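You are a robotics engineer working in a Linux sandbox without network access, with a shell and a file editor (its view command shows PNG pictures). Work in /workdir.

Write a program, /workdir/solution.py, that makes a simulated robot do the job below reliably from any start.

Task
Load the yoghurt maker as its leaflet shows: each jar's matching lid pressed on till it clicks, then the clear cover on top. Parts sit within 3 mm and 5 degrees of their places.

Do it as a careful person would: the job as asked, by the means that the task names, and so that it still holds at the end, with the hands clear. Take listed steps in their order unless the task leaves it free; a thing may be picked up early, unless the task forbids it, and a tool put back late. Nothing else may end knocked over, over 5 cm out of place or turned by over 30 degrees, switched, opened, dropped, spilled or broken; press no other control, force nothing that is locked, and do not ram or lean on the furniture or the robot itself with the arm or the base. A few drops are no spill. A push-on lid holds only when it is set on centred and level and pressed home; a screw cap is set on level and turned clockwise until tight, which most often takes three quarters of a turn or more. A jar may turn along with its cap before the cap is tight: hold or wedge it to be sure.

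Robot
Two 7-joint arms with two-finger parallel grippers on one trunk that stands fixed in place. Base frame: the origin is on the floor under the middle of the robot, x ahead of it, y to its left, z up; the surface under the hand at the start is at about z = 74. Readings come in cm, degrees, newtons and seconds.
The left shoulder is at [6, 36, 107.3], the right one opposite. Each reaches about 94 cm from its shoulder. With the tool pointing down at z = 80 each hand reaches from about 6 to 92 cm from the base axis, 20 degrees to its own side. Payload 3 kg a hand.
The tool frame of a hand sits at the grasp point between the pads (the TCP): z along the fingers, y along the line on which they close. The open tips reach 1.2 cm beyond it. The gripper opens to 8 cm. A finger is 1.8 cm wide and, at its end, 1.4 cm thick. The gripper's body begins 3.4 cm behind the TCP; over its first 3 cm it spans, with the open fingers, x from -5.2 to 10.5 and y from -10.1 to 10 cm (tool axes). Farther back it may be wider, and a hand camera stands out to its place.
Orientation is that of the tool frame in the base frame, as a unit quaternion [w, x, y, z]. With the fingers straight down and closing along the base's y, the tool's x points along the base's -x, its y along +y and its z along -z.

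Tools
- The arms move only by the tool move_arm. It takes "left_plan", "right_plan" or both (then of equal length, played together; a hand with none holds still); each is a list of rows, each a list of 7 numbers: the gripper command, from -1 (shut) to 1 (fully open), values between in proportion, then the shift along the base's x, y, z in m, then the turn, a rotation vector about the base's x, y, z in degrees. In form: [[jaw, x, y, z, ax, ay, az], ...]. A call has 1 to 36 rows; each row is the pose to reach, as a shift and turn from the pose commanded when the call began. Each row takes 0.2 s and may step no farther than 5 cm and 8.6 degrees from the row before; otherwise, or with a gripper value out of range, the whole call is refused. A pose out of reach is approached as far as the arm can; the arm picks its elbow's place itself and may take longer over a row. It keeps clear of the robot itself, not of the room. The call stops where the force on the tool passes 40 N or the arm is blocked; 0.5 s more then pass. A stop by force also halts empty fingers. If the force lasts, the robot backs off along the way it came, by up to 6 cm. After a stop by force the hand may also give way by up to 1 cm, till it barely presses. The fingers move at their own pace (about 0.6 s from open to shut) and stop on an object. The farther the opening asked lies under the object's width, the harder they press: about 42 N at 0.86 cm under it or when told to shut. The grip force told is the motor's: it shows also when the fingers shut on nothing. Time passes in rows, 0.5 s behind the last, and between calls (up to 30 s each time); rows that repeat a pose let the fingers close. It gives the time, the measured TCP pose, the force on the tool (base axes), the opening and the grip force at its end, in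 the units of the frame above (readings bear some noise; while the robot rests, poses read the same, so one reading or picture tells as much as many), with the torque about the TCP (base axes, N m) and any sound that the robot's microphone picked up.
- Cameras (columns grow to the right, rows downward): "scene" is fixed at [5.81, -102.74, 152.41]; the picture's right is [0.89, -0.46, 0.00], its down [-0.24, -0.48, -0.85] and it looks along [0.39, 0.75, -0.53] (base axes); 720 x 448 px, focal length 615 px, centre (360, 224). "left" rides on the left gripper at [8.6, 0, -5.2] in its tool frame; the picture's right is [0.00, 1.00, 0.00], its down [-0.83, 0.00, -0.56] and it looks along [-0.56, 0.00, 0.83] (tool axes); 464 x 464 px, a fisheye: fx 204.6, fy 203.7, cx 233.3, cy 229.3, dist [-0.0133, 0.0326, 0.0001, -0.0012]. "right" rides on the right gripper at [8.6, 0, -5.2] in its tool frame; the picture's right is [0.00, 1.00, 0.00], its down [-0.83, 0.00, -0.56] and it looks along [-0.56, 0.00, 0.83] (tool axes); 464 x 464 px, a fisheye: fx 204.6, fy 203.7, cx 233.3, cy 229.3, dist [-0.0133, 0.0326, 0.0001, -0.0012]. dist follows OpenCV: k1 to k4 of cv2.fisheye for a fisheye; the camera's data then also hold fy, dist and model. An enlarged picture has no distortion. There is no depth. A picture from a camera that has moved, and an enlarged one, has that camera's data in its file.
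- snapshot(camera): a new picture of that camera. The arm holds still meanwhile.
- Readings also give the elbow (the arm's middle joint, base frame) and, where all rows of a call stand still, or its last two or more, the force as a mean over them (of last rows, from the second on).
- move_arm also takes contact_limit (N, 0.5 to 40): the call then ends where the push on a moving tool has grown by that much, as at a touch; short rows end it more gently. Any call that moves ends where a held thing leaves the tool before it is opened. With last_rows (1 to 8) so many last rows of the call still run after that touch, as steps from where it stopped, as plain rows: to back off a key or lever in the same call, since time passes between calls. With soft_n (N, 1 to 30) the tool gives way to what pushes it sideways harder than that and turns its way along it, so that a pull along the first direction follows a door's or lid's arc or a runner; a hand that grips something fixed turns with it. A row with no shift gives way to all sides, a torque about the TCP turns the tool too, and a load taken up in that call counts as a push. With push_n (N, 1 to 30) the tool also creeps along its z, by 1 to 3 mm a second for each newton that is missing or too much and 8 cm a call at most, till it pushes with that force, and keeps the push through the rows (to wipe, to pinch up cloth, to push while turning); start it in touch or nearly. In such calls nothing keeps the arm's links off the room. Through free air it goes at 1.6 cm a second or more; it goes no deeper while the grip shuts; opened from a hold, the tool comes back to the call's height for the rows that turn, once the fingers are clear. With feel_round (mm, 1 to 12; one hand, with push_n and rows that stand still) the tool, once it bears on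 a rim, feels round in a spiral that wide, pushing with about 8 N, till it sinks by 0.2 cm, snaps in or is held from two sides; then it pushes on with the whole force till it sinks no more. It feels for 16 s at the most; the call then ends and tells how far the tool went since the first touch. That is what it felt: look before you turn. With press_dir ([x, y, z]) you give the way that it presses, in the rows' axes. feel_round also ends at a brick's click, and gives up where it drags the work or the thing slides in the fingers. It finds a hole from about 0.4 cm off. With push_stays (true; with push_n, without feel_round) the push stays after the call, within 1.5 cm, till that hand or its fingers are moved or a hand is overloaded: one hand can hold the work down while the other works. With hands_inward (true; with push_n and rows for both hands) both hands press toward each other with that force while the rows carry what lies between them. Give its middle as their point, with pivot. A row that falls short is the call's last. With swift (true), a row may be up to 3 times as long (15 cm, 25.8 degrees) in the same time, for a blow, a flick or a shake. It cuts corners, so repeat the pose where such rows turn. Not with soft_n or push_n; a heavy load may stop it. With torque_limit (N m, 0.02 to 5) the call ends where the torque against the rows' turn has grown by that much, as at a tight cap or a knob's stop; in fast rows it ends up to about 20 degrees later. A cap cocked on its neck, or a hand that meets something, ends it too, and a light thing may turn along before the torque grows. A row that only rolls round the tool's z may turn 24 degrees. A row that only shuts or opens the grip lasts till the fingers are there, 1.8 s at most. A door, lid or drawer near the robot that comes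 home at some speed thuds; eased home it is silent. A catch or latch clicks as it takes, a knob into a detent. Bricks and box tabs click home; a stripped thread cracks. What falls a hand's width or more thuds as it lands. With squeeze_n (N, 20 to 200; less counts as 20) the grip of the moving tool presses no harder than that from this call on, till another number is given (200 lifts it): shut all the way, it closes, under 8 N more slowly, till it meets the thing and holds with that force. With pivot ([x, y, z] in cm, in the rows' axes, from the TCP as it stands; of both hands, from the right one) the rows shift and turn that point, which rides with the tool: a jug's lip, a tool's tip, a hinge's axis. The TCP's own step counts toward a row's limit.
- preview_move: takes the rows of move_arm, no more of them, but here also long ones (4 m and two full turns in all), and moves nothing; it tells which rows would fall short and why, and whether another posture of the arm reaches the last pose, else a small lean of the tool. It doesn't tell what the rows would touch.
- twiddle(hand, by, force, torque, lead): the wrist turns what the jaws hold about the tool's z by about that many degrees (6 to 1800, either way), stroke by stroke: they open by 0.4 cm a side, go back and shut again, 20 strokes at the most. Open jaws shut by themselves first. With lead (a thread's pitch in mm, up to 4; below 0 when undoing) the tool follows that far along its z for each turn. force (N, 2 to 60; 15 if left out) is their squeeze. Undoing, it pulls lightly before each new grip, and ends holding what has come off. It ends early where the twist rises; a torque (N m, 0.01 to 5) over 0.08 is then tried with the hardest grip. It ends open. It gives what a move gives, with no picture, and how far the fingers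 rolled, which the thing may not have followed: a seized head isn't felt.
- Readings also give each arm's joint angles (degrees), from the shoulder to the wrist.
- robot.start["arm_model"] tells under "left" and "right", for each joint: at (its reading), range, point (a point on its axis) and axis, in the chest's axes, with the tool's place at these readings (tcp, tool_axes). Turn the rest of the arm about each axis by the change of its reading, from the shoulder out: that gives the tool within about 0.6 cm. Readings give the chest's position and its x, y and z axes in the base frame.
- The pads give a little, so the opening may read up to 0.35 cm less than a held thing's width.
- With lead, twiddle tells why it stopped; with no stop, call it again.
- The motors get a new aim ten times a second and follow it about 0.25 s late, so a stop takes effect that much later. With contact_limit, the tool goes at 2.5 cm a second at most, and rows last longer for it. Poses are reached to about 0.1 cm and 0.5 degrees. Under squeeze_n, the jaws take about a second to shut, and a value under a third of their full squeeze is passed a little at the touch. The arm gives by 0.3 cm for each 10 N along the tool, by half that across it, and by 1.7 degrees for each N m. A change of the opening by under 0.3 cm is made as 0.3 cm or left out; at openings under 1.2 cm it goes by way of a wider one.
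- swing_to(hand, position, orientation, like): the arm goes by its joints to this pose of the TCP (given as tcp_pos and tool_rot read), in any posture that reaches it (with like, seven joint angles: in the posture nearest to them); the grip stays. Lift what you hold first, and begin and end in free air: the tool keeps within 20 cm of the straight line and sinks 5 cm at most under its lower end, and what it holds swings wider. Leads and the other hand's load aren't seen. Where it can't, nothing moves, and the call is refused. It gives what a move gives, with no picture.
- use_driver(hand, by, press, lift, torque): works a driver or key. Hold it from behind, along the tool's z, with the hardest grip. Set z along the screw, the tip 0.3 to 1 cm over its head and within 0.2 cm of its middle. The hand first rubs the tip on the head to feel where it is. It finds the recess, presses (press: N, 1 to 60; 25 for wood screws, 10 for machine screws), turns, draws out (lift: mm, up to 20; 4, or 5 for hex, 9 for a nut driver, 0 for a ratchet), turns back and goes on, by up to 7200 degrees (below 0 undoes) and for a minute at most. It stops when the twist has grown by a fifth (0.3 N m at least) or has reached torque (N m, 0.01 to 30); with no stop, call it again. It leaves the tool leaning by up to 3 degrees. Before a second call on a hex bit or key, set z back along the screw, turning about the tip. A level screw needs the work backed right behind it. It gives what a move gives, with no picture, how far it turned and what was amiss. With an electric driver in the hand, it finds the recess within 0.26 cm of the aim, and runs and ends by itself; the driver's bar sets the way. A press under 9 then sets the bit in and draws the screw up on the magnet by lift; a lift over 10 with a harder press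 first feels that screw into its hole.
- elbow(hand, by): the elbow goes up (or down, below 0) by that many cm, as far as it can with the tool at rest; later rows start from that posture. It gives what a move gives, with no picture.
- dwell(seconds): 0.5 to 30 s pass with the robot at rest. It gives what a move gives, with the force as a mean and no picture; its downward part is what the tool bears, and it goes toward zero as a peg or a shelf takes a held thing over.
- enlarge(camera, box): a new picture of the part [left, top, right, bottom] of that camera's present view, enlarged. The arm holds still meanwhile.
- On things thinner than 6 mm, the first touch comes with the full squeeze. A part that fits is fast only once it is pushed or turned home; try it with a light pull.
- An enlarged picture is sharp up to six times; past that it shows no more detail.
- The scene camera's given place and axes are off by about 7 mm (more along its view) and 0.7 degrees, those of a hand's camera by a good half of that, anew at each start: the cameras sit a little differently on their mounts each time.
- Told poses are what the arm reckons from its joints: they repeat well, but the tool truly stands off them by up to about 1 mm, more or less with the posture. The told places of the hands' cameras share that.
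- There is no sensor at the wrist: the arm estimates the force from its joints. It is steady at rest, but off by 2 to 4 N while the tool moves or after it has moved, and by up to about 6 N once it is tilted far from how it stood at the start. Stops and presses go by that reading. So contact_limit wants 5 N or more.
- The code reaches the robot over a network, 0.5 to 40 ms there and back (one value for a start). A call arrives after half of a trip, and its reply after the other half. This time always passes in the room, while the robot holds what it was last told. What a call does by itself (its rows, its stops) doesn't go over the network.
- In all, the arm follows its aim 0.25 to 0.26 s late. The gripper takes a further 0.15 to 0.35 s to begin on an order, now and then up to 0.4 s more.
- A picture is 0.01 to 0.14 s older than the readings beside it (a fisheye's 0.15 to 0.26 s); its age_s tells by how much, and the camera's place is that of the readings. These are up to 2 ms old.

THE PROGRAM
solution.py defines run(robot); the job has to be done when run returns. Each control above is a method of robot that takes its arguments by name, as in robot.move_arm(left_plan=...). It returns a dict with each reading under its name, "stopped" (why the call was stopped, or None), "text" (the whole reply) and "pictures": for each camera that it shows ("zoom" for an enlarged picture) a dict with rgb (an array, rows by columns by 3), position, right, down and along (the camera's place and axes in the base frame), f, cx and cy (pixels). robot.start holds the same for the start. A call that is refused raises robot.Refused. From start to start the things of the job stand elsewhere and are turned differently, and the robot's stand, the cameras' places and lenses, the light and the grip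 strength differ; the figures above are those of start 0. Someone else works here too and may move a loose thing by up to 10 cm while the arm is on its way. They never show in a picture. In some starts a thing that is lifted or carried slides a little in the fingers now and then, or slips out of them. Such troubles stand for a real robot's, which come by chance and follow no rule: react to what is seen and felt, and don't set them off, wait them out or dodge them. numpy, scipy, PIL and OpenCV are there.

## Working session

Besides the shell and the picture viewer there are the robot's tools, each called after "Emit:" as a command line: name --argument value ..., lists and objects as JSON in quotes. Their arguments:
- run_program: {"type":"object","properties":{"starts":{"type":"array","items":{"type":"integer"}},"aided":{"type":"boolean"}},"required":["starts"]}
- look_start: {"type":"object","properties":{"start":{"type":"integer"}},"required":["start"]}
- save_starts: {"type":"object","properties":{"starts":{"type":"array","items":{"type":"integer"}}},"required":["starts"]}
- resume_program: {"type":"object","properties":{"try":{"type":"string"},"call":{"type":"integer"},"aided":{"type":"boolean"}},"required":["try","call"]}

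Start 0 reads:
time_s: 0.0
left_tcp_pos: [63.88, 21.17, 108.95]
left_tool_rot: [0.0, 0.0, 1.0, 0.0]
left_ft_force: [0.0, 0.0, 0.0]
left_torque: [0.0, 0.0, 0.0]
left_finger_gap: 8.01
left_gripper_force: 0.1
left_joint angles: [10.1, 7.9, 4.5, 105.8, -0.7, 66.4, 14.8]
left_elbow: [18.2, 33.22, 137.49]
right_tcp_pos: [51.09, -24.03, 111.08]
right_tool_rot: [0.0, 0.0, 1.0, 0.0]
right_ft_force: [0.0, 0.0, 0.0]
right_torque: [0.0, 0.0, 0.0]
right_finger_gap: 8.01
right_gripper_force: 0.0
right_joint angles: [6.2, -15.8, 8.0, 129.8, 2.4, 65.9, 12.9]
right_elbow: [5.09, -34.9, 139.91]
chest position: [-0.02, -0.02, 107.29]
chest axes: [[1.0, 0.0001, 0.0], [-0.0001, 1.0, 0.0], [0.0, 0.0, 1.0]]
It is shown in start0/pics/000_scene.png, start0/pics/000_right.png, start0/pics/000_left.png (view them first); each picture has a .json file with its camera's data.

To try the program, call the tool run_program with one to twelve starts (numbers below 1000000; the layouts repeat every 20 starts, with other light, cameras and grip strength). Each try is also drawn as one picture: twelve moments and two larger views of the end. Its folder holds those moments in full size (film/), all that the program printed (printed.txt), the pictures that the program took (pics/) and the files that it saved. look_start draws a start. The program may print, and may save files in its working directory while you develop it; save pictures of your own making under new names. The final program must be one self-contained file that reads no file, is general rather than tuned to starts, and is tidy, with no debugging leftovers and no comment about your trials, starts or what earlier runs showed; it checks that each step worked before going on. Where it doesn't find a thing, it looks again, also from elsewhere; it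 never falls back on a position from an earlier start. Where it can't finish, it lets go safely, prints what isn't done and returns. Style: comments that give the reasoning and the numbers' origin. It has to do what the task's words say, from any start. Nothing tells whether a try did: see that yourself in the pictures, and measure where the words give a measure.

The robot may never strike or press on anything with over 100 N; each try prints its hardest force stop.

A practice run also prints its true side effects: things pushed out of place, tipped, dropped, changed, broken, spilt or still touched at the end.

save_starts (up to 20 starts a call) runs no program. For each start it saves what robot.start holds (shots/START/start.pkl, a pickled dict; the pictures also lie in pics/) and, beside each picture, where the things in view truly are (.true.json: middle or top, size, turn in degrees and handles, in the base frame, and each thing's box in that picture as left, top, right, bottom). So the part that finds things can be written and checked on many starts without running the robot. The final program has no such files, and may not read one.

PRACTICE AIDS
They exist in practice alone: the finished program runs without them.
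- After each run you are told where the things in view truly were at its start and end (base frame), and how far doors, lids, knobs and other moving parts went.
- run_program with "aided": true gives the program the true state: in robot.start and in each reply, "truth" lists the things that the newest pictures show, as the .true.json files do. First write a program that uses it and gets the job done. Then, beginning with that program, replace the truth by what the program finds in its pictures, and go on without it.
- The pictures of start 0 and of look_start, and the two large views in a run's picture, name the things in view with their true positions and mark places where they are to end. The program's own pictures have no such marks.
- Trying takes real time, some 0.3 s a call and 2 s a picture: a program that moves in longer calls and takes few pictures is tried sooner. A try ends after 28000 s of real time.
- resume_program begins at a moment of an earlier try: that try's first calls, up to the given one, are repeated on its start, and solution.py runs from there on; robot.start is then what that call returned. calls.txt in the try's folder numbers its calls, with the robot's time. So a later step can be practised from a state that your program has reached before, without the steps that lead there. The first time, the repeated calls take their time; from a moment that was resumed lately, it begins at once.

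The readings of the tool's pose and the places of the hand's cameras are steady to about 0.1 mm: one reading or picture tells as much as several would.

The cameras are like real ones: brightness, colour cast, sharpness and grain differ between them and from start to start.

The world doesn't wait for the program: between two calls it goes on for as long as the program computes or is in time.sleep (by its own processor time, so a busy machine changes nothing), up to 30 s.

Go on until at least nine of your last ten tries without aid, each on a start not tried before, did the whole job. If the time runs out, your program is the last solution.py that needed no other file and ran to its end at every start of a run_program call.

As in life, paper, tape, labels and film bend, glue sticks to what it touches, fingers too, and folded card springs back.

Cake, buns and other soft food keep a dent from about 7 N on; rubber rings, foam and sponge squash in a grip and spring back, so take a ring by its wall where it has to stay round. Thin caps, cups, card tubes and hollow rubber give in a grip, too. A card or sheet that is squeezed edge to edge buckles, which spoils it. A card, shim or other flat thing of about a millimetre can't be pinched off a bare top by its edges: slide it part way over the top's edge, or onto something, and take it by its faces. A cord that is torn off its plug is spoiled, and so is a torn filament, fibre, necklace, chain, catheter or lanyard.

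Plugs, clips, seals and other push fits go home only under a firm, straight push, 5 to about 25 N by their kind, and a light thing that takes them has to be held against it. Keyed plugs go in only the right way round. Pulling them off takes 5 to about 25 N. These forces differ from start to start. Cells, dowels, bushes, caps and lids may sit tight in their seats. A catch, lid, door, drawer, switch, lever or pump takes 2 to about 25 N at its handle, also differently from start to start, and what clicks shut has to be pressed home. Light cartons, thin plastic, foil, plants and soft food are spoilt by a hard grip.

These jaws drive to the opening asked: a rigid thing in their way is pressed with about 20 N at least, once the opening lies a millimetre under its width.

```bash
cd /workdir; ls -laR . | head -50; cat start0/pics/*.json; nproc; free -g; python3 -c "import cv2, scipy, numpy; print(cv2.__version__, scipy.__version__, numpy.__version__)"
```

```text
.:
total 16
drwxr-xr-x  4 agent agent 4096 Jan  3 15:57 .
drwxr-xr-x 22 root  root  4096 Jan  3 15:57 ..
drwxr-xr-x  2 agent agent 4096 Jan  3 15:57 pics
drwxr-xr-x  3 agent agent 4096 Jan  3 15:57 start0

./pics:
total 8
drwxr-xr-x 2 agent agent 4096 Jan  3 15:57 .
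drwxr-xr-x 4 agent agent 4096 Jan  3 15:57 ..

./start0:
total 12
drwxr-xr-x 3 agent agent 4096 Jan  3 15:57 .
drwxr-xr-x 4 agent agent 4096 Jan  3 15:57 ..
drwxr-xr-x 2 agent agent 4096 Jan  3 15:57 pics

./start0/pics:
total 1132
drwxr-xr-x 2 agent agent   4096 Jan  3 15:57 .
drwxr-xr-x 3 agent agent   4096 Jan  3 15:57 ..
-rw-r--r-- 1 agent agent    269 Jan  1  1970 000_left.json
-rw-r--r-- 1 agent agent 332835 Jan  1  1970 000_left.png
-rw-r--r-- 1 agent agent    268 Jan  1  1970 000_right.json
-rw-r--r-- 1 agent agent 325603 Jan  1  1970 000_right.png
-rw-r--r-- 1 agent agent    196 Jan  1  1970 000_scene.json
-rw-r--r-- 1 agent agent 472927 Jan  1  1970 000_scene.png
{"position": [55.22, 21.2, 114.16], "right": [-0.0011, 1.0, 0.0014], "down": [0.8266, 0.0002, 0.5627], "along": [0.5627, 0.0017, -0.8266], "f": 204.6, "cx": 233.3, "cy": 229.3, "fy": 203.7, "dist": [-0.0133, 0.0326, 0.0001, -0.0012], "model": "fisheye", "age_s": 0.227}{"position": [42.43, -24.06, 116.27], "right": [-0.0017, 1.0, 0.001], "down": [0.8265, 0.0008, 0.563], "along": [0.563, 0.0017, -0.8265], "f": 204.6, "cx": 233.3, "cy": 229.3, "fy": 203.7, "dist": [-0.0133, 0.0326, 0.0001, -0.0012], "model": "fisheye", "age_s": 0.235}{"position": [5.81, -102.74, 152.41], "right": [0.8899, -0.4562, 0.0], "down": [-0.2439, -0.4757, -0.8451], "along": [0.3855, 0.752, -0.5346], "f": 615.4, "cx": 360.0, "cy": 224.0, "age_s": 0.028}2
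               total        used        free      shared  buff/cache   available
Mem:               3           0           3           0           0           3
Swap:              0           0           0
4.12.0 1.16.1 2.3.5
```

View /workdir/start0/pics/000_scene.png

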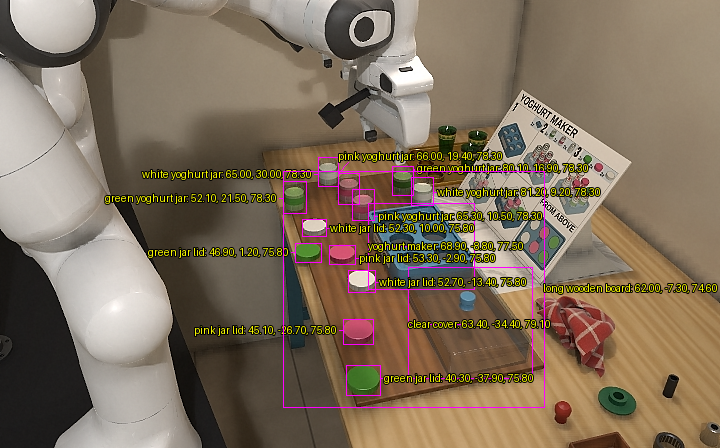

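View /workdir/start0/pics/000_right.png

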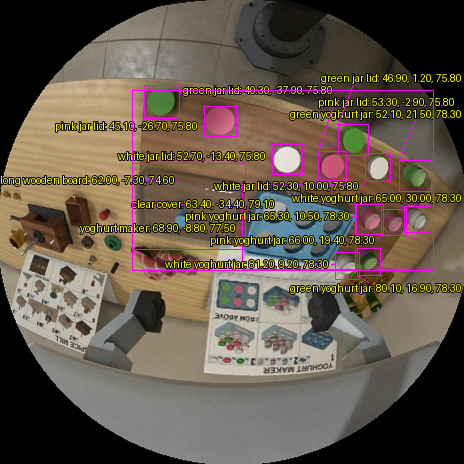

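View /workdir/start0/pics/000_left.png

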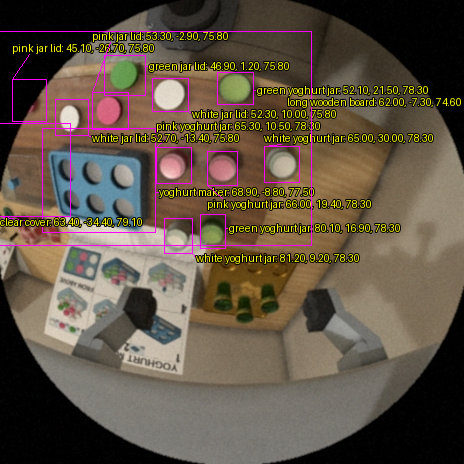

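Emit:
save_starts --starts '[0,1,2,3,4,5,6,7,8,9,10,11,12,13,14,15,16,17,18,19]'

```text
shots/0: start.pkl, pics/000_scene.true.json, pics/000_right.true.json, pics/000_left.true.json
shots/1: start.pkl, pics/000_scene.true.json, pics/000_right.true.json, pics/000_left.true.json
shots/2: start.pkl, pics/000_scene.true.json, pics/000_right.true.json, pics/000_left.true.json
shots/3: start.pkl, pics/000_scene.true.json, pics/000_right.true.json, pics/000_left.true.json
shots/4: start.pkl, pics/000_scene.true.json, pics/000_right.true.json, pics/000_left.true.json
shots/5: start.pkl, pics/000_scene.true.json, pics/000_right.true.json, pics/000_left.true.json
shots/6: start.pkl, pics/000_scene.true.json, pics/000_right.true.json, pics/000_left.true.json
shots/7: start.pkl, pics/000_scene.true.json, pics/000_right.true.json, pics/000_left.true.json
shots/8: start.pkl, pics/000_scene.true.json, pics/000_right.true.json, pics/000_left.true.json
shots/9: start.pkl, pics/000_scene.true.json, pics/000_right.true.json, pics/000_left.true.json
shots/10: start.pkl, pics/000_scene.true.json, pics/000_right.true.json, pics/000_left.true.json
shots/11: start.pkl, pics/000_scene.true.json, pics/000_right.true.json, pics/000_left.true.json
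shots/12: start.pkl, pics/000_scene.true.json, pics/000_right.true.json, pics/000_left.true.json
shots/13: start.pkl, pics/000_scene.true.json, pics/000_right.true.json, pics/000_left.true.json
shots/14: start.pkl, pics/000_scene.true.json, pics/000_right.true.json, pics/000_left.true.json
shots/15: start.pkl, pics/000_scene.true.json, pics/000_right.true.json, pics/000_left.true.json
shots/16: start.pkl, pics/000_scene.true.json, pics/000_right.true.json, pics/000_left.true.json
shots/17: start.pkl, pics/000_scene.true.json, pics/000_right.true.json, pics/000_left.true.json
shots/18: start.pkl, pics/000_scene.true.json, pics/000_right.true.json, pics/000_left.true.json
shots/19: start.pkl, pics/000_scene.true.json, pics/000_right.true.json, pics/000_left.true.json
```

```bash
cd /workdir; ls -R shots/0; cat shots/0/pics/000_scene.true.json; python3 -c "
import pickle
d=pickle.load(open('shots/0/start.pkl','rb'))
for k,v in d.items():
    if k=='pictures':
        for c,p in v.items(): print(c,{a:(b if a!='rgb' else b.shape) for a,b in p.items()})
    else: print(k,repr(v))
"
```

```text
shots/0:
pics
start.pkl

shots/0/pics:
000_left.json
000_left.png
000_left.true.json
000_right.json
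000_right.png
000_right.true.json
000_scene.json
000_scene.png
000_scene.true.json
{"time_s": 0.0, "things": [{"name": "yoghurt maker", "centre": [68.9, -8.8, 77.5], "size": [24.0, 16.6, 4.7], "yaw": -102.0, "tilt": 0, "foot_top_z": [75.2, 79.9], "box": [368, 203, 474, 289]}, {"name": "white yoghurt jar", "centre": [65.0, 30.0, 78.3], "size": [5.2, 5.2, 6.2], "yaw": -30.0, "tilt": 0, "foot_top_z": [75.2, 81.4], "box": [318, 157, 338, 186]}, {"name": "white yoghurt jar", "centre": [81.2, 9.2, 78.3], "size": [5.2, 5.2, 6.2], "yaw": -75.0, "tilt": 0, "foot_top_z": [75.2, 81.4], "box": [411, 177, 433, 205]}, {"name": "pink yoghurt jar", "centre": [66.0, 19.4, 78.3], "size": [5.2, 5.2, 6.2], "yaw": -102.0, "tilt": 0, "foot_top_z": [75.2, 81.4], "box": [338, 173, 359, 204]}, {"name": "pink yoghurt jar", "centre": [65.3, 10.5, 78.3], "size": [5.2, 5.2, 6.2], "yaw": -16.0, "tilt": 0, "foot_top_z": [75.2, 81.4], "box": [352, 189, 374, 220]}, {"name": "green yoghurt jar", "centre": [80.1, 16.9, 78.3], "size": [5.2, 5.2, 6.2], "yaw": -102.0, "tilt": 0, "foot_top_z": [75.2, 81.4], "box": [392, 166, 413, 195]}, {"name": "green yoghurt jar", "centre": [52.1, 21.5, 78.3], "size": [5.2, 5.2, 6.2], "yaw": -103.0, "tilt": 0, "foot_top_z": [75.2, 81.4], "box": [283, 181, 306, 213]}, {"name": "clear cover", "centre": [63.4, -34.4, 79.1], "size": [22.4, 15.0, 7.8], "yaw": -102.0, "tilt": 0, "foot_top_z": [75.2, 83.0], "box": [408, 267, 532, 378]}, {"name": "white jar lid", "centre": [52.7, -13.4, 75.8], "size": [5.6, 5.6, 1.3], "yaw": -19.0, "tilt": 0, "foot_top_z": [75.2, 76.5], "box": [348, 270, 375, 292]}, {"name": "white jar lid", "centre": [52.3, 10.0, 75.8], "size": [5.6, 5.6, 1.3], "yaw": -102.0, "tilt": 0, "foot_top_z": [75.2, 76.5], "box": [302, 219, 326, 236]}, {"name": "pink jar lid",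 "centre": [45.1, -26.7, 75.8], "size": [5.6, 5.6, 1.3], "yaw": 137.0, "tilt": 0, "foot_top_z": [75.2, 76.5], "box": [343, 319, 373, 344]}, {"name": "pink jar lid", "centre": [53.3, -2.9, 75.8], "size": [5.6, 5.6, 1.3], "yaw": -102.0, "tilt": 0, "foot_top_z": [75.2, 76.5], "box": [329, 245, 355, 264]}, {"name": "green jar lid", "centre": [40.3, -37.9, 75.8], "size": [5.6, 5.6, 1.3], "yaw": 29.0, "tilt": 0, "foot_top_z": [75.2, 76.5], "box": [346, 365, 380, 395]}, {"name": "green jar lid", "centre": [46.9, 1.2, 75.8], "size": [5.6, 5.6, 1.3], "yaw": -6.0, "tilt": 0, "foot_top_z": [75.2, 76.5], "box": [295, 243, 321, 262]}, {"name": "long wooden board", "centre": [62.0, -7.3, 74.6], "size": [77.0, 34.0, 1.2], "yaw": -102.0, "tilt": 0, "foot_top_z": [74.0, 75.2], "box": [283, 171, 544, 407]}]}stopped None
text 'time_s: 0.0\nleft_tcp_pos: [63.88, 21.17, 108.95]\nleft_tool_rot: [0.0, 0.0, 1.0, 0.0]\nleft_ft_force: [0.0, 0.0, 0.0]\nleft_torque: [0.0, 0.0, 0.0]\nleft_finger_gap: 8.01\nleft_gripper_force: 0.1\nleft_joint angles: [10.1, 7.9, 4.5, 105.8, -0.7, 66.4, 14.8]\nleft_elbow: [18.2, 33.22, 137.49]\nright_tcp_pos: [51.09, -24.03, 111.08]\nright_tool_rot: [0.0, 0.0, 1.0, 0.0]\nright_ft_force: [0.0, 0.0, 0.0]\nright_torque: [0.0, 0.0, 0.0]\nright_finger_gap: 8.01\nright_gripper_force: 0.0\nright_joint angles: [6.2, -15.8, 8.0, 129.8, 2.4, 65.9, 12.9]\nright_elbow: [5.09, -34.9, 139.91]\nchest position: [-0.02, -0.02, 107.29]\nchest axes: [[1.0, 0.0001, 0.0], [-0.0001, 1.0, 0.0], [0.0, 0.0, 1.0]]'
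time_s 0.0
left_tcp_pos [63.88, 21.17, 108.95]
left_tool_rot [0.0, 0.0, 1.0, 0.0]
left_ft_force [0.0, 0.0, 0.0]
left_torque [0.0, 0.0, 0.0]
left_finger_gap 8.01
left_gripper_force 0.1
left_joint angles [10.1, 7.9, 4.5, 105.8, -0.7, 66.4, 14.8]
left_elbow [18.2, 33.22, 137.49]
right_tcp_pos [51.09, -24.03, 111.08]
right_tool_rot [0.0, 0.0, 1.0, 0.0]
right_ft_force [0.0, 0.0, 0.0]
right_torque [0.0, 0.0, 0.0]
right_finger_gap 8.01
right_gripper_force 0.0
right_joint angles [6.2, -15.8, 8.0, 129.8, 2.4, 65.9, 12.9]
right_elbow [5.09, -34.9, 139.91]
chest position [-0.02, -0.02, 107.29]
chest axes [[1.0, 0.0001, 0.0], [-0.0001, 1.0, 0.0], [0.0, 0.0, 1.0]]
scene {'position': array([   5.81, -102.74,  152.41]), 'right': array([ 0.8899, -0.4562,  0.    ]), 'down': array([-0.2439, -0.4757, -0.8451]), 'along': array([ 0.3855,  0.752 , -0.5346]), 'f': 615.4, 'cx': 360.0, 'cy': 224.0, 'age_s': 0.028, 'rgb': (448, 720, 3)}
right {'position': array([ 42.43, -24.06, 116.27]), 'right': array([-0.0017,  1.    ,  0.001 ]), 'down': array([8.265e-01, 8.000e-04, 5.630e-01]), 'along': array([ 0.563 ,  0.0017, -0.8265]), 'f': 204.6, 'cx': 233.3, 'cy': 229.3, 'fy': 203.7, 'dist': array([-0.0133,  0.0326,  0.0001, -0.0012]), 'model': 'fisheye', 'age_s': 0.235, 'rgb': (464, 464, 3)}
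left {'position': array([ 55.22,  21.2 , 114.16]), 'right': array([-0.0011,  1.    ,  0.0014]), 'down': array([8.266e-01, 2.000e-04, 5.627e-01]), 'along': array([ 0.5627,  0.0017, -0.8266]), 'f': 204.6, 'cx': 233.3, 'cy': 229.3, 'fy': 203.7, 'dist': array([-0.0133,  0.0326,  0.0001, -0.0012]), 'model': 'fisheye', 'age_s': 0.227, 'rgb': (464, 464, 3)}
arm_model {'left': {'at': [10.14, 7.87, 4.46, 105.79, -0.69, 66.39, 14.83], 'range': [[-164.0, 164.0], [-99.0, 99.0], [-164.0, 164.0], [6.0, 174.0], [-164.0, 164.0], [-33.0, 179.0], [-209.0, 119.0]], 'point': [[6.0, 36.0, 0.0], [6.0, 36.0, 0.0], [10.26, 35.24, 31.3], [18.17, 33.17, 30.18], [55.4, 23.42, 22.34], [55.4, 23.42, 22.34], [63.9, 21.17, 11.64]], 'axis': [[0.0, 0.0, -1.0], [0.176, 0.9844, 0.0], [-0.1348, 0.0241, -0.9906], [0.2514, 0.9678, -0.0107], [-0.8856, 0.2345, 0.4008], [0.2561, 0.9667, 0.0004], [0.0002, -0.0005, 1.0]], 'slides': [False, False, False, False, False, False, False], 'tcp': [63.9, 21.17, 1.64], 'tool_axes': [[-1.0, 0.0001, 0.0002], [0.0001, 1.0, 0.0005], [-0.0002, 0.0005, -1.0]]}, 'right': {'at': [6.21, -15.79, 8.01, 129.76, 2.4, 65.91, 12.93], 'range': [[-164.0, 164.0], [-99.0, 99.0], [-164.0, 164.0], [6.0, 174.0], [-164.0, 164.0], [-33.0, 179.0], [-209.0, 119.0]], 'point': [[6.0, -36.0, 0.0], [6.0, -36.0, 0.0], [-2.55, -36.93, 30.41], [5.14, -34.94, 32.63], [42.51, -25.99, 24.47], [42.51, -25.99, 24.47], [51.08, -24.02, 13.77]], 'axis': [[0.0, 0.0, 1.0], [-0.1082, 0.9941, 0.0], [-0.2705, -0.0294, 0.9623], [-0.2405, 0.9699, -0.0379], [0.8896, 0.2046, -0.4084], [-0.224, 0.9746, 0.0002], [-0.0003, 0.0002, -1.0]], 'slides': [False, False, False, False, False, False, False], 'tcp': [51.08, -24.02, 3.77], 'tool_axes': [[-1.0, -0.0004, 0.0003], [-0.0004, 1.0, 0.0002], [-0.0003, 0.0002, -1.0]]}}
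```

```bash
cd /workdir; mkdir -p dev; cat > dev/m.py <<'E'
import pickle,cv2,numpy as np,json,sys
for cam in ['scene','left','right']:
  for part in range(0,20,4 if cam=='scene' else 6):
    ims=[]
    for s in range(part,min(20,part+(4 if cam=='scene' else 6))):
        d=pickle.load(open(f'shots/{s}/start.pkl','rb'))
        im=d['pictures'][cam]['rgb'][:,:,::-1].copy()
        cv2.putText(im,str(s),(5,25),0,0.8,(0,255,255),2)
        ims.append(im)
    n=2 if cam=='scene' else 3
    while len(ims)%n: ims.append(np.zeros_like(ims[0]))
    cv2.imwrite(f'dev/{cam}_{part}.png',np.vstack([np.hstack(ims[i:i+n]) for i in range(0,len(ims),n)]))
for s in range(20):
    d=pickle.load(open(f'shots/{s}/start.pkl','rb'))
    th={}
    for cam in ['scene','left','right']:
        for t in json.load(open(f'shots/{s}/pics/000_{cam}.true.json'))['things']:
            th[(t['name'],tuple(t['centre']))]=t
    print(s,d['left_tcp_pos'],d['right_tcp_pos'],d['chest position'],d['pictures']['scene']['position'])
    for k,t in th.items(): print('   ',t['name'],t['centre'],t['size'],t['yaw'],t['foot_top_z'])
E
python3 dev/m.py
```

```text
0 [63.88, 21.17, 108.95] [51.09, -24.03, 111.08] [-0.02, -0.02, 107.29] [   5.81 -102.74  152.41]
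    yoghurt maker [68.9, -8.8, 77.5] [24.0, 16.6, 4.7] -102.0 [75.2, 79.9]
    white yoghurt jar [65.0, 30.0, 78.3] [5.2, 5.2, 6.2] -30.0 [75.2, 81.4]
    white yoghurt jar [81.2, 9.2, 78.3] [5.2, 5.2, 6.2] -75.0 [75.2, 81.4]
    pink yoghurt jar [66.0, 19.4, 78.3] [5.2, 5.2, 6.2] -102.0 [75.2, 81.4]
    pink yoghurt jar [65.3, 10.5, 78.3] [5.2, 5.2, 6.2] -16.0 [75.2, 81.4]
    green yoghurt jar [80.1, 16.9, 78.3] [5.2, 5.2, 6.2] -102.0 [75.2, 81.4]
    green yoghurt jar [52.1, 21.5, 78.3] [5.2, 5.2, 6.2] -103.0 [75.2, 81.4]
    clear cover [63.4, -34.4, 79.1] [22.4, 15.0, 7.8] -102.0 [75.2, 83.0]
    white jar lid [52.7, -13.4, 75.8] [5.6, 5.6, 1.3] -19.0 [75.2, 76.5]
    white jar lid [52.3, 10.0, 75.8] [5.6, 5.6, 1.3] -102.0 [75.2, 76.5]
    pink jar lid [45.1, -26.7, 75.8] [5.6, 5.6, 1.3] 137.0 [75.2, 76.5]
    pink jar lid [53.3, -2.9, 75.8] [5.6, 5.6, 1.3] -102.0 [75.2, 76.5]
    green jar lid [40.3, -37.9, 75.8] [5.6, 5.6, 1.3] 29.0 [75.2, 76.5]
    green jar lid [46.9, 1.2, 75.8] [5.6, 5.6, 1.3] -6.0 [75.2, 76.5]
    long wooden board [62.0, -7.3, 74.6] [77.0, 34.0, 1.2] -102.0 [74.0, 75.2]
1 [43.71, 34.01, 103.41] [48.09, -6.94, 104.27] [0.01, 0.01, 107.3] [  2.91 -91.05 154.64]
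    yoghurt maker [71.8, 6.9, 77.5] [24.0, 16.6, 4.7] -81.0 [75.2, 79.9]
    white yoghurt jar [77.1, 43.0, 78.3] [5.2, 5.2, 6.2] -156.0 [75.2, 81.4]
    white yoghurt jar [78.5, 26.9, 78.3] [5.2, 5.2, 6.2] -81.0 [75.2, 81.4]
    pink yoghurt jar [52.2, 38.3, 78.3] [5.2, 5.2, 6.2] 61.0 [75.2, 81.4]
    pink yoghurt jar [68.8, 25.3, 78.3] [5.2, 5.2, 6.2] -84.0 [75.2, 81.4]
    green yoghurt jar [74.7, 34.3, 78.3] [5.2, 5.2, 6.2] -174.0 [75.2, 81.4]
    green yoghurt jar [51.7, 27.0, 78.3] [5.2, 5.2, 6.2] 16.0 [75.2, 81.4]
    clear cover [76.0, -19.0, 79.1] [22.4, 15.0, 7.8] -81.0 [75.2, 83.0]
    white jar lid [57.9, -10.1, 75.8] [5.6, 5.6, 1.3] -81.0 [75.2, 76.5]
    white jar lid [48.1, 18.4, 75.8] [5.6, 5.6, 1.3] -94.0 [75.2, 76.5]
    pink jar lid [59.2, -18.5, 75.8] [5.6, 5.6, 1.3] -81.0 [75.2, 76.5]
    pink jar lid [48.4, 6.2, 75.8] [5.6, 5.6, 1.3] -107.0 [75.2, 76.5]
    green jar lid [57.9, -32.5, 75.8] [5.6, 5.6, 1.3] -15.0 [75.2, 76.5]
    green jar lid [60.0, -0.8, 75.8] [5.6, 5.6, 1.3] -167.0 [75.2, 76.5]
    long wooden board [64.9, 5.7, 74.6] [77.0, 34.0, 1.2] -81.0 [74.0, 75.2]
2 [45.54, 26.87, 109.52] [64.75, -24.86, 103.88] [-0.01, 0.01, 107.29] [ 40.14   5.02 184.13]
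    yoghurt maker [68.0, 5.9, 77.5] [24.0, 16.6, 4.7] -78.0 [75.2, 79.9]
    white yoghurt jar [70.6, 41.7, 78.3] [5.2, 5.2, 6.2] 178.0 [75.2, 81.4]
    white yoghurt jar [74.9, 29.5, 77.8] [5.2, 5.2, 6.2] -67.0 [73.7, 81.9]
    pink yoghurt jar [45.8, 38.6, 78.3] [5.2, 5.2, 6.2] 40.0 [75.2, 81.4]
    pink yoghurt jar [57.1, 20.7, 78.3] [5.2, 5.2, 6.2] -161.0 [75.2, 81.4]
    green yoghurt jar [62.3, 31.9, 78.3] [5.2, 5.2, 6.2] -138.0 [75.2, 81.4]
    green yoghurt jar [47.4, 21.8, 78.3] [5.2, 5.2, 6.2] -78.0 [75.2, 81.4]
    clear cover [73.4, -19.8, 79.1] [22.4, 15.0, 7.8] -78.0 [75.2, 83.0]
    white jar lid [57.0, -11.6, 75.8] [5.6, 5.6, 1.3] 132.0 [75.2, 76.5]
    white jar lid [47.9, -12.6, 75.8] [5.6, 5.6, 1.3] 78.0 [75.2, 76.5]
    pink jar lid [60.6, -18.9, 75.8] [5.6, 5.6, 1.3] -169.0 [75.2, 76.5]
    pink jar lid [54.1, 5.5, 75.8] [5.6, 5.6, 1.3] -171.0 [75.2, 76.5]
    green jar lid [52.6, -32.1, 75.8] [5.6, 5.6, 1.3] -105.0 [75.2, 76.5]
    green jar lid [53.1, -3.5, 75.8] [5.6, 5.6, 1.3] -78.0 [75.2, 76.5]
    crank knob [85.0, -40.6, 75.7] [2.6, 2.6, 3.4] -78.0 [74.0, 77.3]Traceback (most recent call last):
  File "/workdir/dev/m.py", line 20, in <module>
    for k,t in th.items(): print('   ',t['name'],t['centre'],t['size'],t['yaw'],t['foot_top_z'])
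                                                             ~^^^^^^^^
KeyError: 'size'
```

```bash
cd /workdir; cat > dev/m2.py <<'E'
import pickle,json
for s in range(20):
    d=pickle.load(open(f'shots/{s}/start.pkl','rb'))
    th={}
    for cam in ['scene','left','right']:
        for t in json.load(open(f'shots/{s}/pics/000_{cam}.true.json'))['things']:
            th[(t['name'],tuple(t.get('centre',t.get('top',[]))))]=t
    print(s,d['left_tcp_pos'],d['right_tcp_pos'],d['pictures']['scene']['position'],d['pictures']['scene']['f'], d['pictures']['left']['f'],d['pictures']['left']['rgb'].shape)
    o=[]
    for k,t in th.items():
        n=t['name']
        if 'jar' in n:
            o.append(n[0]+('L' if 'lid' in n else 'J')+str(t['centre'][:2]).replace(' ','')+('' if t['tilt']==0 else f"T{t['tilt']}z{t['foot_top_z']}"))
        elif n in('yoghurt maker','clear cover','long wooden board'): print('   ',n,t['centre'],t.get('size'),t.get('yaw'),t['tilt'])
        else: o.append('?'+n)
    print('   ',' '.join(o))
E
python3 dev/m2.py
```

```text
0 [63.88, 21.17, 108.95] [51.09, -24.03, 111.08] [   5.81 -102.74  152.41] 615.4 204.6 (464, 464, 3)
    yoghurt maker [68.9, -8.8, 77.5] [24.0, 16.6, 4.7] -102.0 0
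    clear cover [63.4, -34.4, 79.1] [22.4, 15.0, 7.8] -102.0 0
    long wooden board [62.0, -7.3, 74.6] [77.0, 34.0, 1.2] -102.0 0
    wJ[65.0,30.0] wJ[81.2,9.2] pJ[66.0,19.4] pJ[65.3,10.5] gJ[80.1,16.9] gJ[52.1,21.5] wL[52.7,-13.4] wL[52.3,10.0] pL[45.1,-26.7] pL[53.3,-2.9] gL[40.3,-37.9] gL[46.9,1.2]
1 [43.71, 34.01, 103.41] [48.09, -6.94, 104.27] [  2.91 -91.05 154.64] 615.4 204.6 (464, 464, 3)
    yoghurt maker [71.8, 6.9, 77.5] [24.0, 16.6, 4.7] -81.0 0
    clear cover [76.0, -19.0, 79.1] [22.4, 15.0, 7.8] -81.0 0
    long wooden board [64.9, 5.7, 74.6] [77.0, 34.0, 1.2] -81.0 0
    wJ[77.1,43.0] wJ[78.5,26.9] pJ[52.2,38.3] pJ[68.8,25.3] gJ[74.7,34.3] gJ[51.7,27.0] wL[57.9,-10.1] wL[48.1,18.4] pL[59.2,-18.5] pL[48.4,6.2] gL[57.9,-32.5] gL[60.0,-0.8]
2 [45.54, 26.87, 109.52] [64.75, -24.86, 103.88] [ 40.14   5.02 184.13] 494.3 204.6 (464, 464, 3)
    yoghurt maker [68.0, 5.9, 77.5] [24.0, 16.6, 4.7] -78.0 0
    clear cover [73.4, -19.8, 79.1] [22.4, 15.0, 7.8] -78.0 0
    wJ[70.6,41.7] wJ[74.9,29.5]T24z[73.7, 81.9] pJ[45.8,38.6] pJ[57.1,20.7] gJ[62.3,31.9] gJ[47.4,21.8] wL[57.0,-11.6] wL[47.9,-12.6] pL[60.6,-18.9] pL[54.1,5.5] gL[52.6,-32.1] gL[53.1,-3.5] ?crank knob ?red napkin
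3 [59.39, 26.6, 109.37] [50.81, -20.62, 103.75] [  34.2  -128.72  191.47] 615.4 204.6 (464, 464, 3)
    yoghurt maker [70.7, -0.1, 77.5] [24.0, 16.6, 4.7] 7.0 0
    clear cover [71.0, -23.5, 79.1] [22.4, 15.0, 7.8] -85.0 0
    long wooden board [61.9, 2.0, 74.6] [77.0, 34.0, 1.2] -85.0 0
    wJ[64.3,34.1] wJ[82.2,18.4]T71z[73.0, 81.7] pJ[54.9,33.6] pJ[66.4,15.6] gJ[72.3,30.4] gJ[49.0,3.7] wL[53.6,-13.2] wL[45.2,11.9] pL[50.2,-23.1] pL[45.5,26.1] gL[49.3,-37.0]T19z[73.8, 77.3] gL[50.0,-4.4]
4 [52.8, 39.12, 100.83] [66.53, -14.83, 105.63] [ 59.34 -66.46 137.41] 507.6 204.6 (464, 464, 3)
    yoghurt maker [73.8, 12.4, 77.5] [24.0, 16.6, 4.7] -82.0 0
    clear cover [77.4, -13.6, 79.1] [22.4, 15.0, 7.8] -82.0 0
    long wooden board [66.8, 11.4, 74.6] [77.0, 34.0, 1.2] -82.0 0
    wJ[65.1,48.7] wJ[76.1,29.7] pJ[63.0,39.1] pJ[68.0,30.5] gJ[77.0,40.4] gJ[59.3,29.2] wL[59.4,-4.3] wL[49.8,24.8] pL[54.6,-15.9] pL[54.4,12.5] gL[60.1,-26.6] gL[58.3,4.2] ?crank knob
5 [58.92, 32.38, 104.43] [56.76, -20.06, 102.29] [ 19.59  10.94 176.28] 418.5 204.6 (464, 464, 3)
    yoghurt maker [60.4, -4.9, 77.5] [24.0, 16.6, 4.7] -96.0 0
    clear cover [57.5, -31.0, 79.1] [22.4, 15.0, 7.8] -96.0 0
    long wooden board [53.5, -4.2, 74.6] [77.0, 34.0, 1.2] -96.0 0
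    wJ[59.2,26.2] wJ[37.9,0.4] pJ[51.5,23.7] pJ[59.3,14.0] gJ[69.0,21.8] gJ[41.5,23.0] wL[36.6,-14.5] wL[45.3,15.6] pL[43.0,-24.6] pL[46.5,0.7] gL[42.0,-37.6] gL[45.6,-9.7] ?red napkin
6 [47.41, 32.81, 102.51] [65.32, -19.48, 109.84] [  30.19 -128.21  174.56] 615.4 204.6 (464, 464, 3)
    yoghurt maker [76.4, 11.0, 77.5] [24.0, 16.6, 4.7] -76.0 0
    clear cover [82.7, -14.5, 79.1] [22.4, 15.0, 7.8] -76.0 0
    long wooden board [69.6, 9.3, 74.6] [77.0, 34.0, 1.2] -76.0 0
    wJ[64.1,43.7] wJ[60.1,11.3] pJ[58.3,34.8] pJ[66.7,33.3] gJ[75.4,39.0] gJ[60.4,26.3] wL[57.0,-9.3] wL[52.9,21.6] pL[69.0,-10.0] pL[50.3,29.7] gL[67.2,-27.6] gL[57.7,3.4]
7 [47.87, 28.78, 110.84] [50.0, -14.53, 107.61] [ 11.98 -54.98 147.02] 515.7 204.6 (464, 464, 3)
    yoghurt maker [72.0, -4.1, 77.5] [24.0, 16.6, 4.7] -95.0 0
    clear cover [69.9, -30.2, 79.1] [22.4, 15.0, 7.8] -95.0 0
    long wooden board [65.0, -3.5, 74.6] [77.0, 34.0, 1.2] -95.0 0
    wJ[71.4,32.9] wJ[89.6,14.5]T90z[72.9, 80.2] pJ[62.5,28.3] pJ[65.3,15.4] gJ[72.9,23.0] gJ[51.7,20.6] wL[48.6,-19.2] wL[53.8,8.7] pL[56.5,-8.1] pL[57.4,0.8] gL[45.9,-33.4] gL[48.7,-7.6]
8 [39.61, 35.48, 109.37] [51.13, -4.35, 101.05] [ 52.62 -61.32 138.06] 456.1 204.6 (464, 464, 3)
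    yoghurt maker [76.0, 18.2, 77.5] [24.0, 16.6, 4.7] -77.0 0
    clear cover [76.4, -9.1, 79.1] [22.4, 15.0, 7.8] -80.0 0
    long wooden board [65.0, 15.6, 74.6] [77.0, 34.0, 1.2] -80.0 0
    wJ[55.0,48.6] wJ[74.2,36.1] pJ[63.7,51.3] pJ[67.4,35.7] gJ[76.0,45.8] gJ[58.2,40.0] wL[61.9,8.8] wL[50.0,24.8] pL[64.5,-11.2] pL[60.0,20.7] gL[55.0,-22.2] gL[50.2,13.9]
9 [65.11, 23.26, 107.32] [48.25, -28.7, 102.71] [ -15.81 -131.13  183.67] 615.4 204.6 (464, 464, 3)
    yoghurt maker [63.6, -9.7, 77.5] [24.0, 16.6, 4.7] -94.0 0
    clear cover [61.7, -35.9, 79.1] [22.4, 15.0, 7.8] -94.0 0
    long wooden board [56.6, -9.2, 74.6] [77.0, 34.0, 1.2] -94.0 0
    wJ[44.3,21.4] wJ[72.9,6.7] pJ[56.9,22.1] pJ[61.4,13.6] gJ[71.2,17.3] gJ[50.2,11.0] wL[46.1,-23.0] wL[41.3,8.7] pL[41.8,-31.6] pL[41.6,-1.2] gL[40.7,-42.1] gL[42.5,-14.4] ?green tea glass
10 [59.55, 25.68, 110.57] [49.9, -19.23, 101.49] [ 44.9  -72.29 146.32] 431.2 204.6 (464, 464, 3)
    yoghurt maker [68.2, -0.1, 77.5] [24.0, 16.6, 4.7] -90.0 0
    clear cover [68.0, -26.3, 79.1] [22.4, 15.0, 7.8] -90.0 0
    long wooden board [61.2, -0.1, 74.6] [77.0, 34.0, 1.2] -90.0 0
    wJ[75.3,34.5] wJ[57.2,26.1] pJ[67.0,35.6] pJ[45.8,13.8] gJ[74.0,27.4] gJ[74.6,19.8] wL[51.6,-14.5] wL[49.1,5.5] pL[51.5,-23.0] pL[47.3,23.4] gL[53.5,-39.1]T22z[73.7, 77.7] gL[54.0,-4.9]
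11 [56.45, 21.13, 109.71] [63.29, -29.8, 101.97] [  25.14 -100.88  159.69] 615.4 204.6 (464, 464, 3)
    yoghurt maker [73.7, -3.5, 77.5] [24.0, 16.6, 4.7] -93.0 0
    clear cover [72.5, -29.7, 79.1] [22.4, 15.0, 7.8] -93.0 0
    long wooden board [66.7, -3.2, 74.6] [77.0, 34.0, 1.2] -93.0 0
    wJ[68.0,32.0] wJ[62.5,17.3] pJ[71.6,23.3] pJ[83.3,13.8] gJ[80.6,23.7] gJ[53.7,19.3] wL[59.7,-20.6] wL[57.8,8.3] pL[49.4,-26.5] pL[57.4,-0.2] gL[50.9,-36.7] gL[60.8,-9.8] ?crank knob
12 [50.64, 19.89, 106.58] [58.87, -17.42, 103.31] [ 40.18  37.73 214.07] 595.0 204.6 (464, 464, 3)
    yoghurt maker [67.7, -2.4, 77.5] [24.0, 16.6, 4.7] -102.0 0
    clear cover [62.2, -28.0, 79.1] [22.4, 15.0, 7.8] -102.0 0
    long wooden board [60.9, -0.9, 74.6] [77.0, 34.0, 1.2] -102.0 0
    wJ[71.3,33.6] wJ[86.7,12.3]T90z[73.5, 79.6] pJ[52.0,30.1] pJ[52.7,22.5] gJ[81.8,23.0] gJ[69.0,19.3] wL[48.6,-13.1] wL[47.9,13.9] pL[44.1,-23.5] pL[47.6,5.4] gL[38.3,-35.5]T21z[73.6, 77.6] gL[52.6,-4.9] ?red napkin
13 [48.28, 34.9, 102.62] [52.01, -12.16, 109.69] [ 23.77 -12.59 179.42] 557.9 204.6 (464, 464, 3)
    yoghurt maker [58.3, 7.5, 77.5] [24.0, 16.6, 4.7] -88.0 0
    clear cover [59.0, -18.7, 79.1] [22.4, 15.0, 7.8] -88.0 0
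    long wooden board [51.3, 7.3, 74.6] [77.0, 34.0, 1.2] -88.0 0
    wJ[37.7,34.4] wJ[65.6,26.3] pJ[53.4,39.2] pJ[54.6,26.1] gJ[63.2,35.1] gJ[43.5,22.3] wL[42.2,-7.5] wL[34.9,19.4] pL[38.1,-17.3] pL[35.0,10.2] gL[46.9,-24.2] gL[42.0,1.0] ?red napkin
14 [49.89, 40.95, 101.3] [63.27, -11.33, 103.54] [ 23.9    2.43 176.78] 538.7 204.6 (464, 464, 3)
    yoghurt maker [63.6, 8.7, 77.5] [24.0, 16.6, 4.7] -86.0 0
    clear cover [65.2, -17.4, 79.1] [22.4, 15.0, 7.8] -86.0 0
    long wooden board [56.6, 8.3, 74.6] [77.0, 34.0, 1.2] -86.0 0
    wJ[56.7,40.8] wJ[70.8,29.1] pJ[45.9,42.1] pJ[59.0,29.8] gJ[67.5,36.5] gJ[40.2,27.0] wL[42.3,-7.1] wL[42.8,19.2] pL[51.4,-12.7] pL[41.0,8.8] gL[46.1,-29.0] gL[47.5,1.7] ?red napkin
15 [58.89, 29.62, 102.83] [63.69, -24.05, 108.29] [ 26.8  -16.45 213.7 ] 615.4 204.6 (464, 464, 3)
    yoghurt maker [74.1, 1.8, 77.5] [24.0, 16.6, 4.7] -9.0 0
    clear cover [71.0, -29.7, 79.1] [22.4, 15.0, 7.8] -94.0 0
    long wooden board [65.9, -3.0, 74.6] [77.0, 34.0, 1.2] -94.0 0
    wJ[71.7,28.6] wJ[79.8,14.7] pJ[62.7,28.7] pJ[71.1,15.3] gJ[83.1,23.2] gJ[54.8,21.3] wL[64.5,-12.9] wL[54.1,10.9] pL[51.3,-24.9] pL[50.8,1.9] gL[54.5,-39.1] gL[56.0,-8.3] ?red napkin
16 [48.2, 38.85, 108.47] [48.31, -4.58, 102.48] [  7.88  12.37 214.3 ] 615.4 204.6 (464, 464, 3)
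    yoghurt maker [51.1, 5.4, 77.5] [24.0, 16.6, 4.7] -90.0 0
    clear cover [51.1, -20.8, 79.1] [22.4, 15.0, 7.8] -90.0 0
    long wooden board [44.1, 5.4, 74.6] [77.0, 34.0, 1.2] -90.0 0
    wJ[37.5,35.6] wJ[56.8,24.1] pJ[51.3,42.1] pJ[48.0,24.1] gJ[56.8,32.9] gJ[37.0,22.6] wL[30.5,-9.0] wL[27.5,19.5] pL[34.6,-17.6] pL[27.4,0.4] gL[28.7,-33.5]T18z[73.9, 77.1] gL[34.6,-0.6] ?yoghurt maker leaflet
17 [39.37, 38.66, 107.02] [40.78, -4.81, 111.15] [ 54.74 -41.11 164.04] 417.4 204.6 (464, 464, 3)
    yoghurt maker [70.6, 19.2, 77.5] [24.0, 16.6, 4.7] -78.0 0
    clear cover [75.9, -6.4, 79.1] [22.4, 15.0, 7.8] -78.0 0
    wJ[55.8,46.3] wJ[72.3,38.7] pJ[67.4,56.0] pJ[64.5,38.6] gJ[70.5,47.3] gJ[44.9,39.7] wL[59.5,1.6] wL[49.4,25.7] pL[55.0,-8.3] pL[55.8,18.8] gL[65.7,-21.7]T23z[73.6, 77.7] gL[55.7,10.0]
18 [47.97, 37.81, 103.64] [40.82, -4.43, 105.24] [  8.05   5.48 175.42] 521.3 204.6 (464, 464, 3)
    yoghurt maker [53.5, 12.4, 77.5] [24.0, 16.6, 4.7] -90.0 0
    clear cover [58.9, -15.1, 79.1] [22.4, 15.0, 7.8] -83.0 0
    long wooden board [48.6, 10.0, 74.6] [77.0, 34.0, 1.2] -83.0 0
    wJ[51.9,46.1] wJ[58.8,30.1] pJ[36.7,37.6] pJ[47.4,30.7] gJ[67.9,35.1]T90z[72.9, 80.3] gJ[35.2,28.6] wL[34.6,-5.1] wL[33.9,20.1] pL[37.2,-15.0] pL[38.9,11.3] gL[38.5,-24.2] gL[40.0,2.8] ?green tea glass
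19 [49.28, 46.86, 103.02] [64.45, -2.75, 104.02] [-14.7  -26.94 149.66] 526.7 204.6 (464, 464, 3)
    yoghurt maker [60.8, 8.7, 77.5] [24.0, 16.6, 4.7] -103.0 0
    clear cover [54.8, -16.8, 79.1] [22.4, 15.0, 7.8] -103.0 0
    long wooden board [54.0, 10.3, 74.6] [77.0, 34.0, 1.2] -103.0 0
    wJ[62.0,41.3] wJ[49.9,23.7] pJ[75.8,41.2] pJ[60.0,28.6] gJ[72.5,34.2] gJ[42.0,29.7] wL[41.4,-1.6] wL[45.9,37.2] pL[37.2,-9.6] pL[45.3,14.9] gL[35.3,-26.0]T19z[73.6, 77.4] gL[43.4,6.6] ?yoghurt maker leaflet
```

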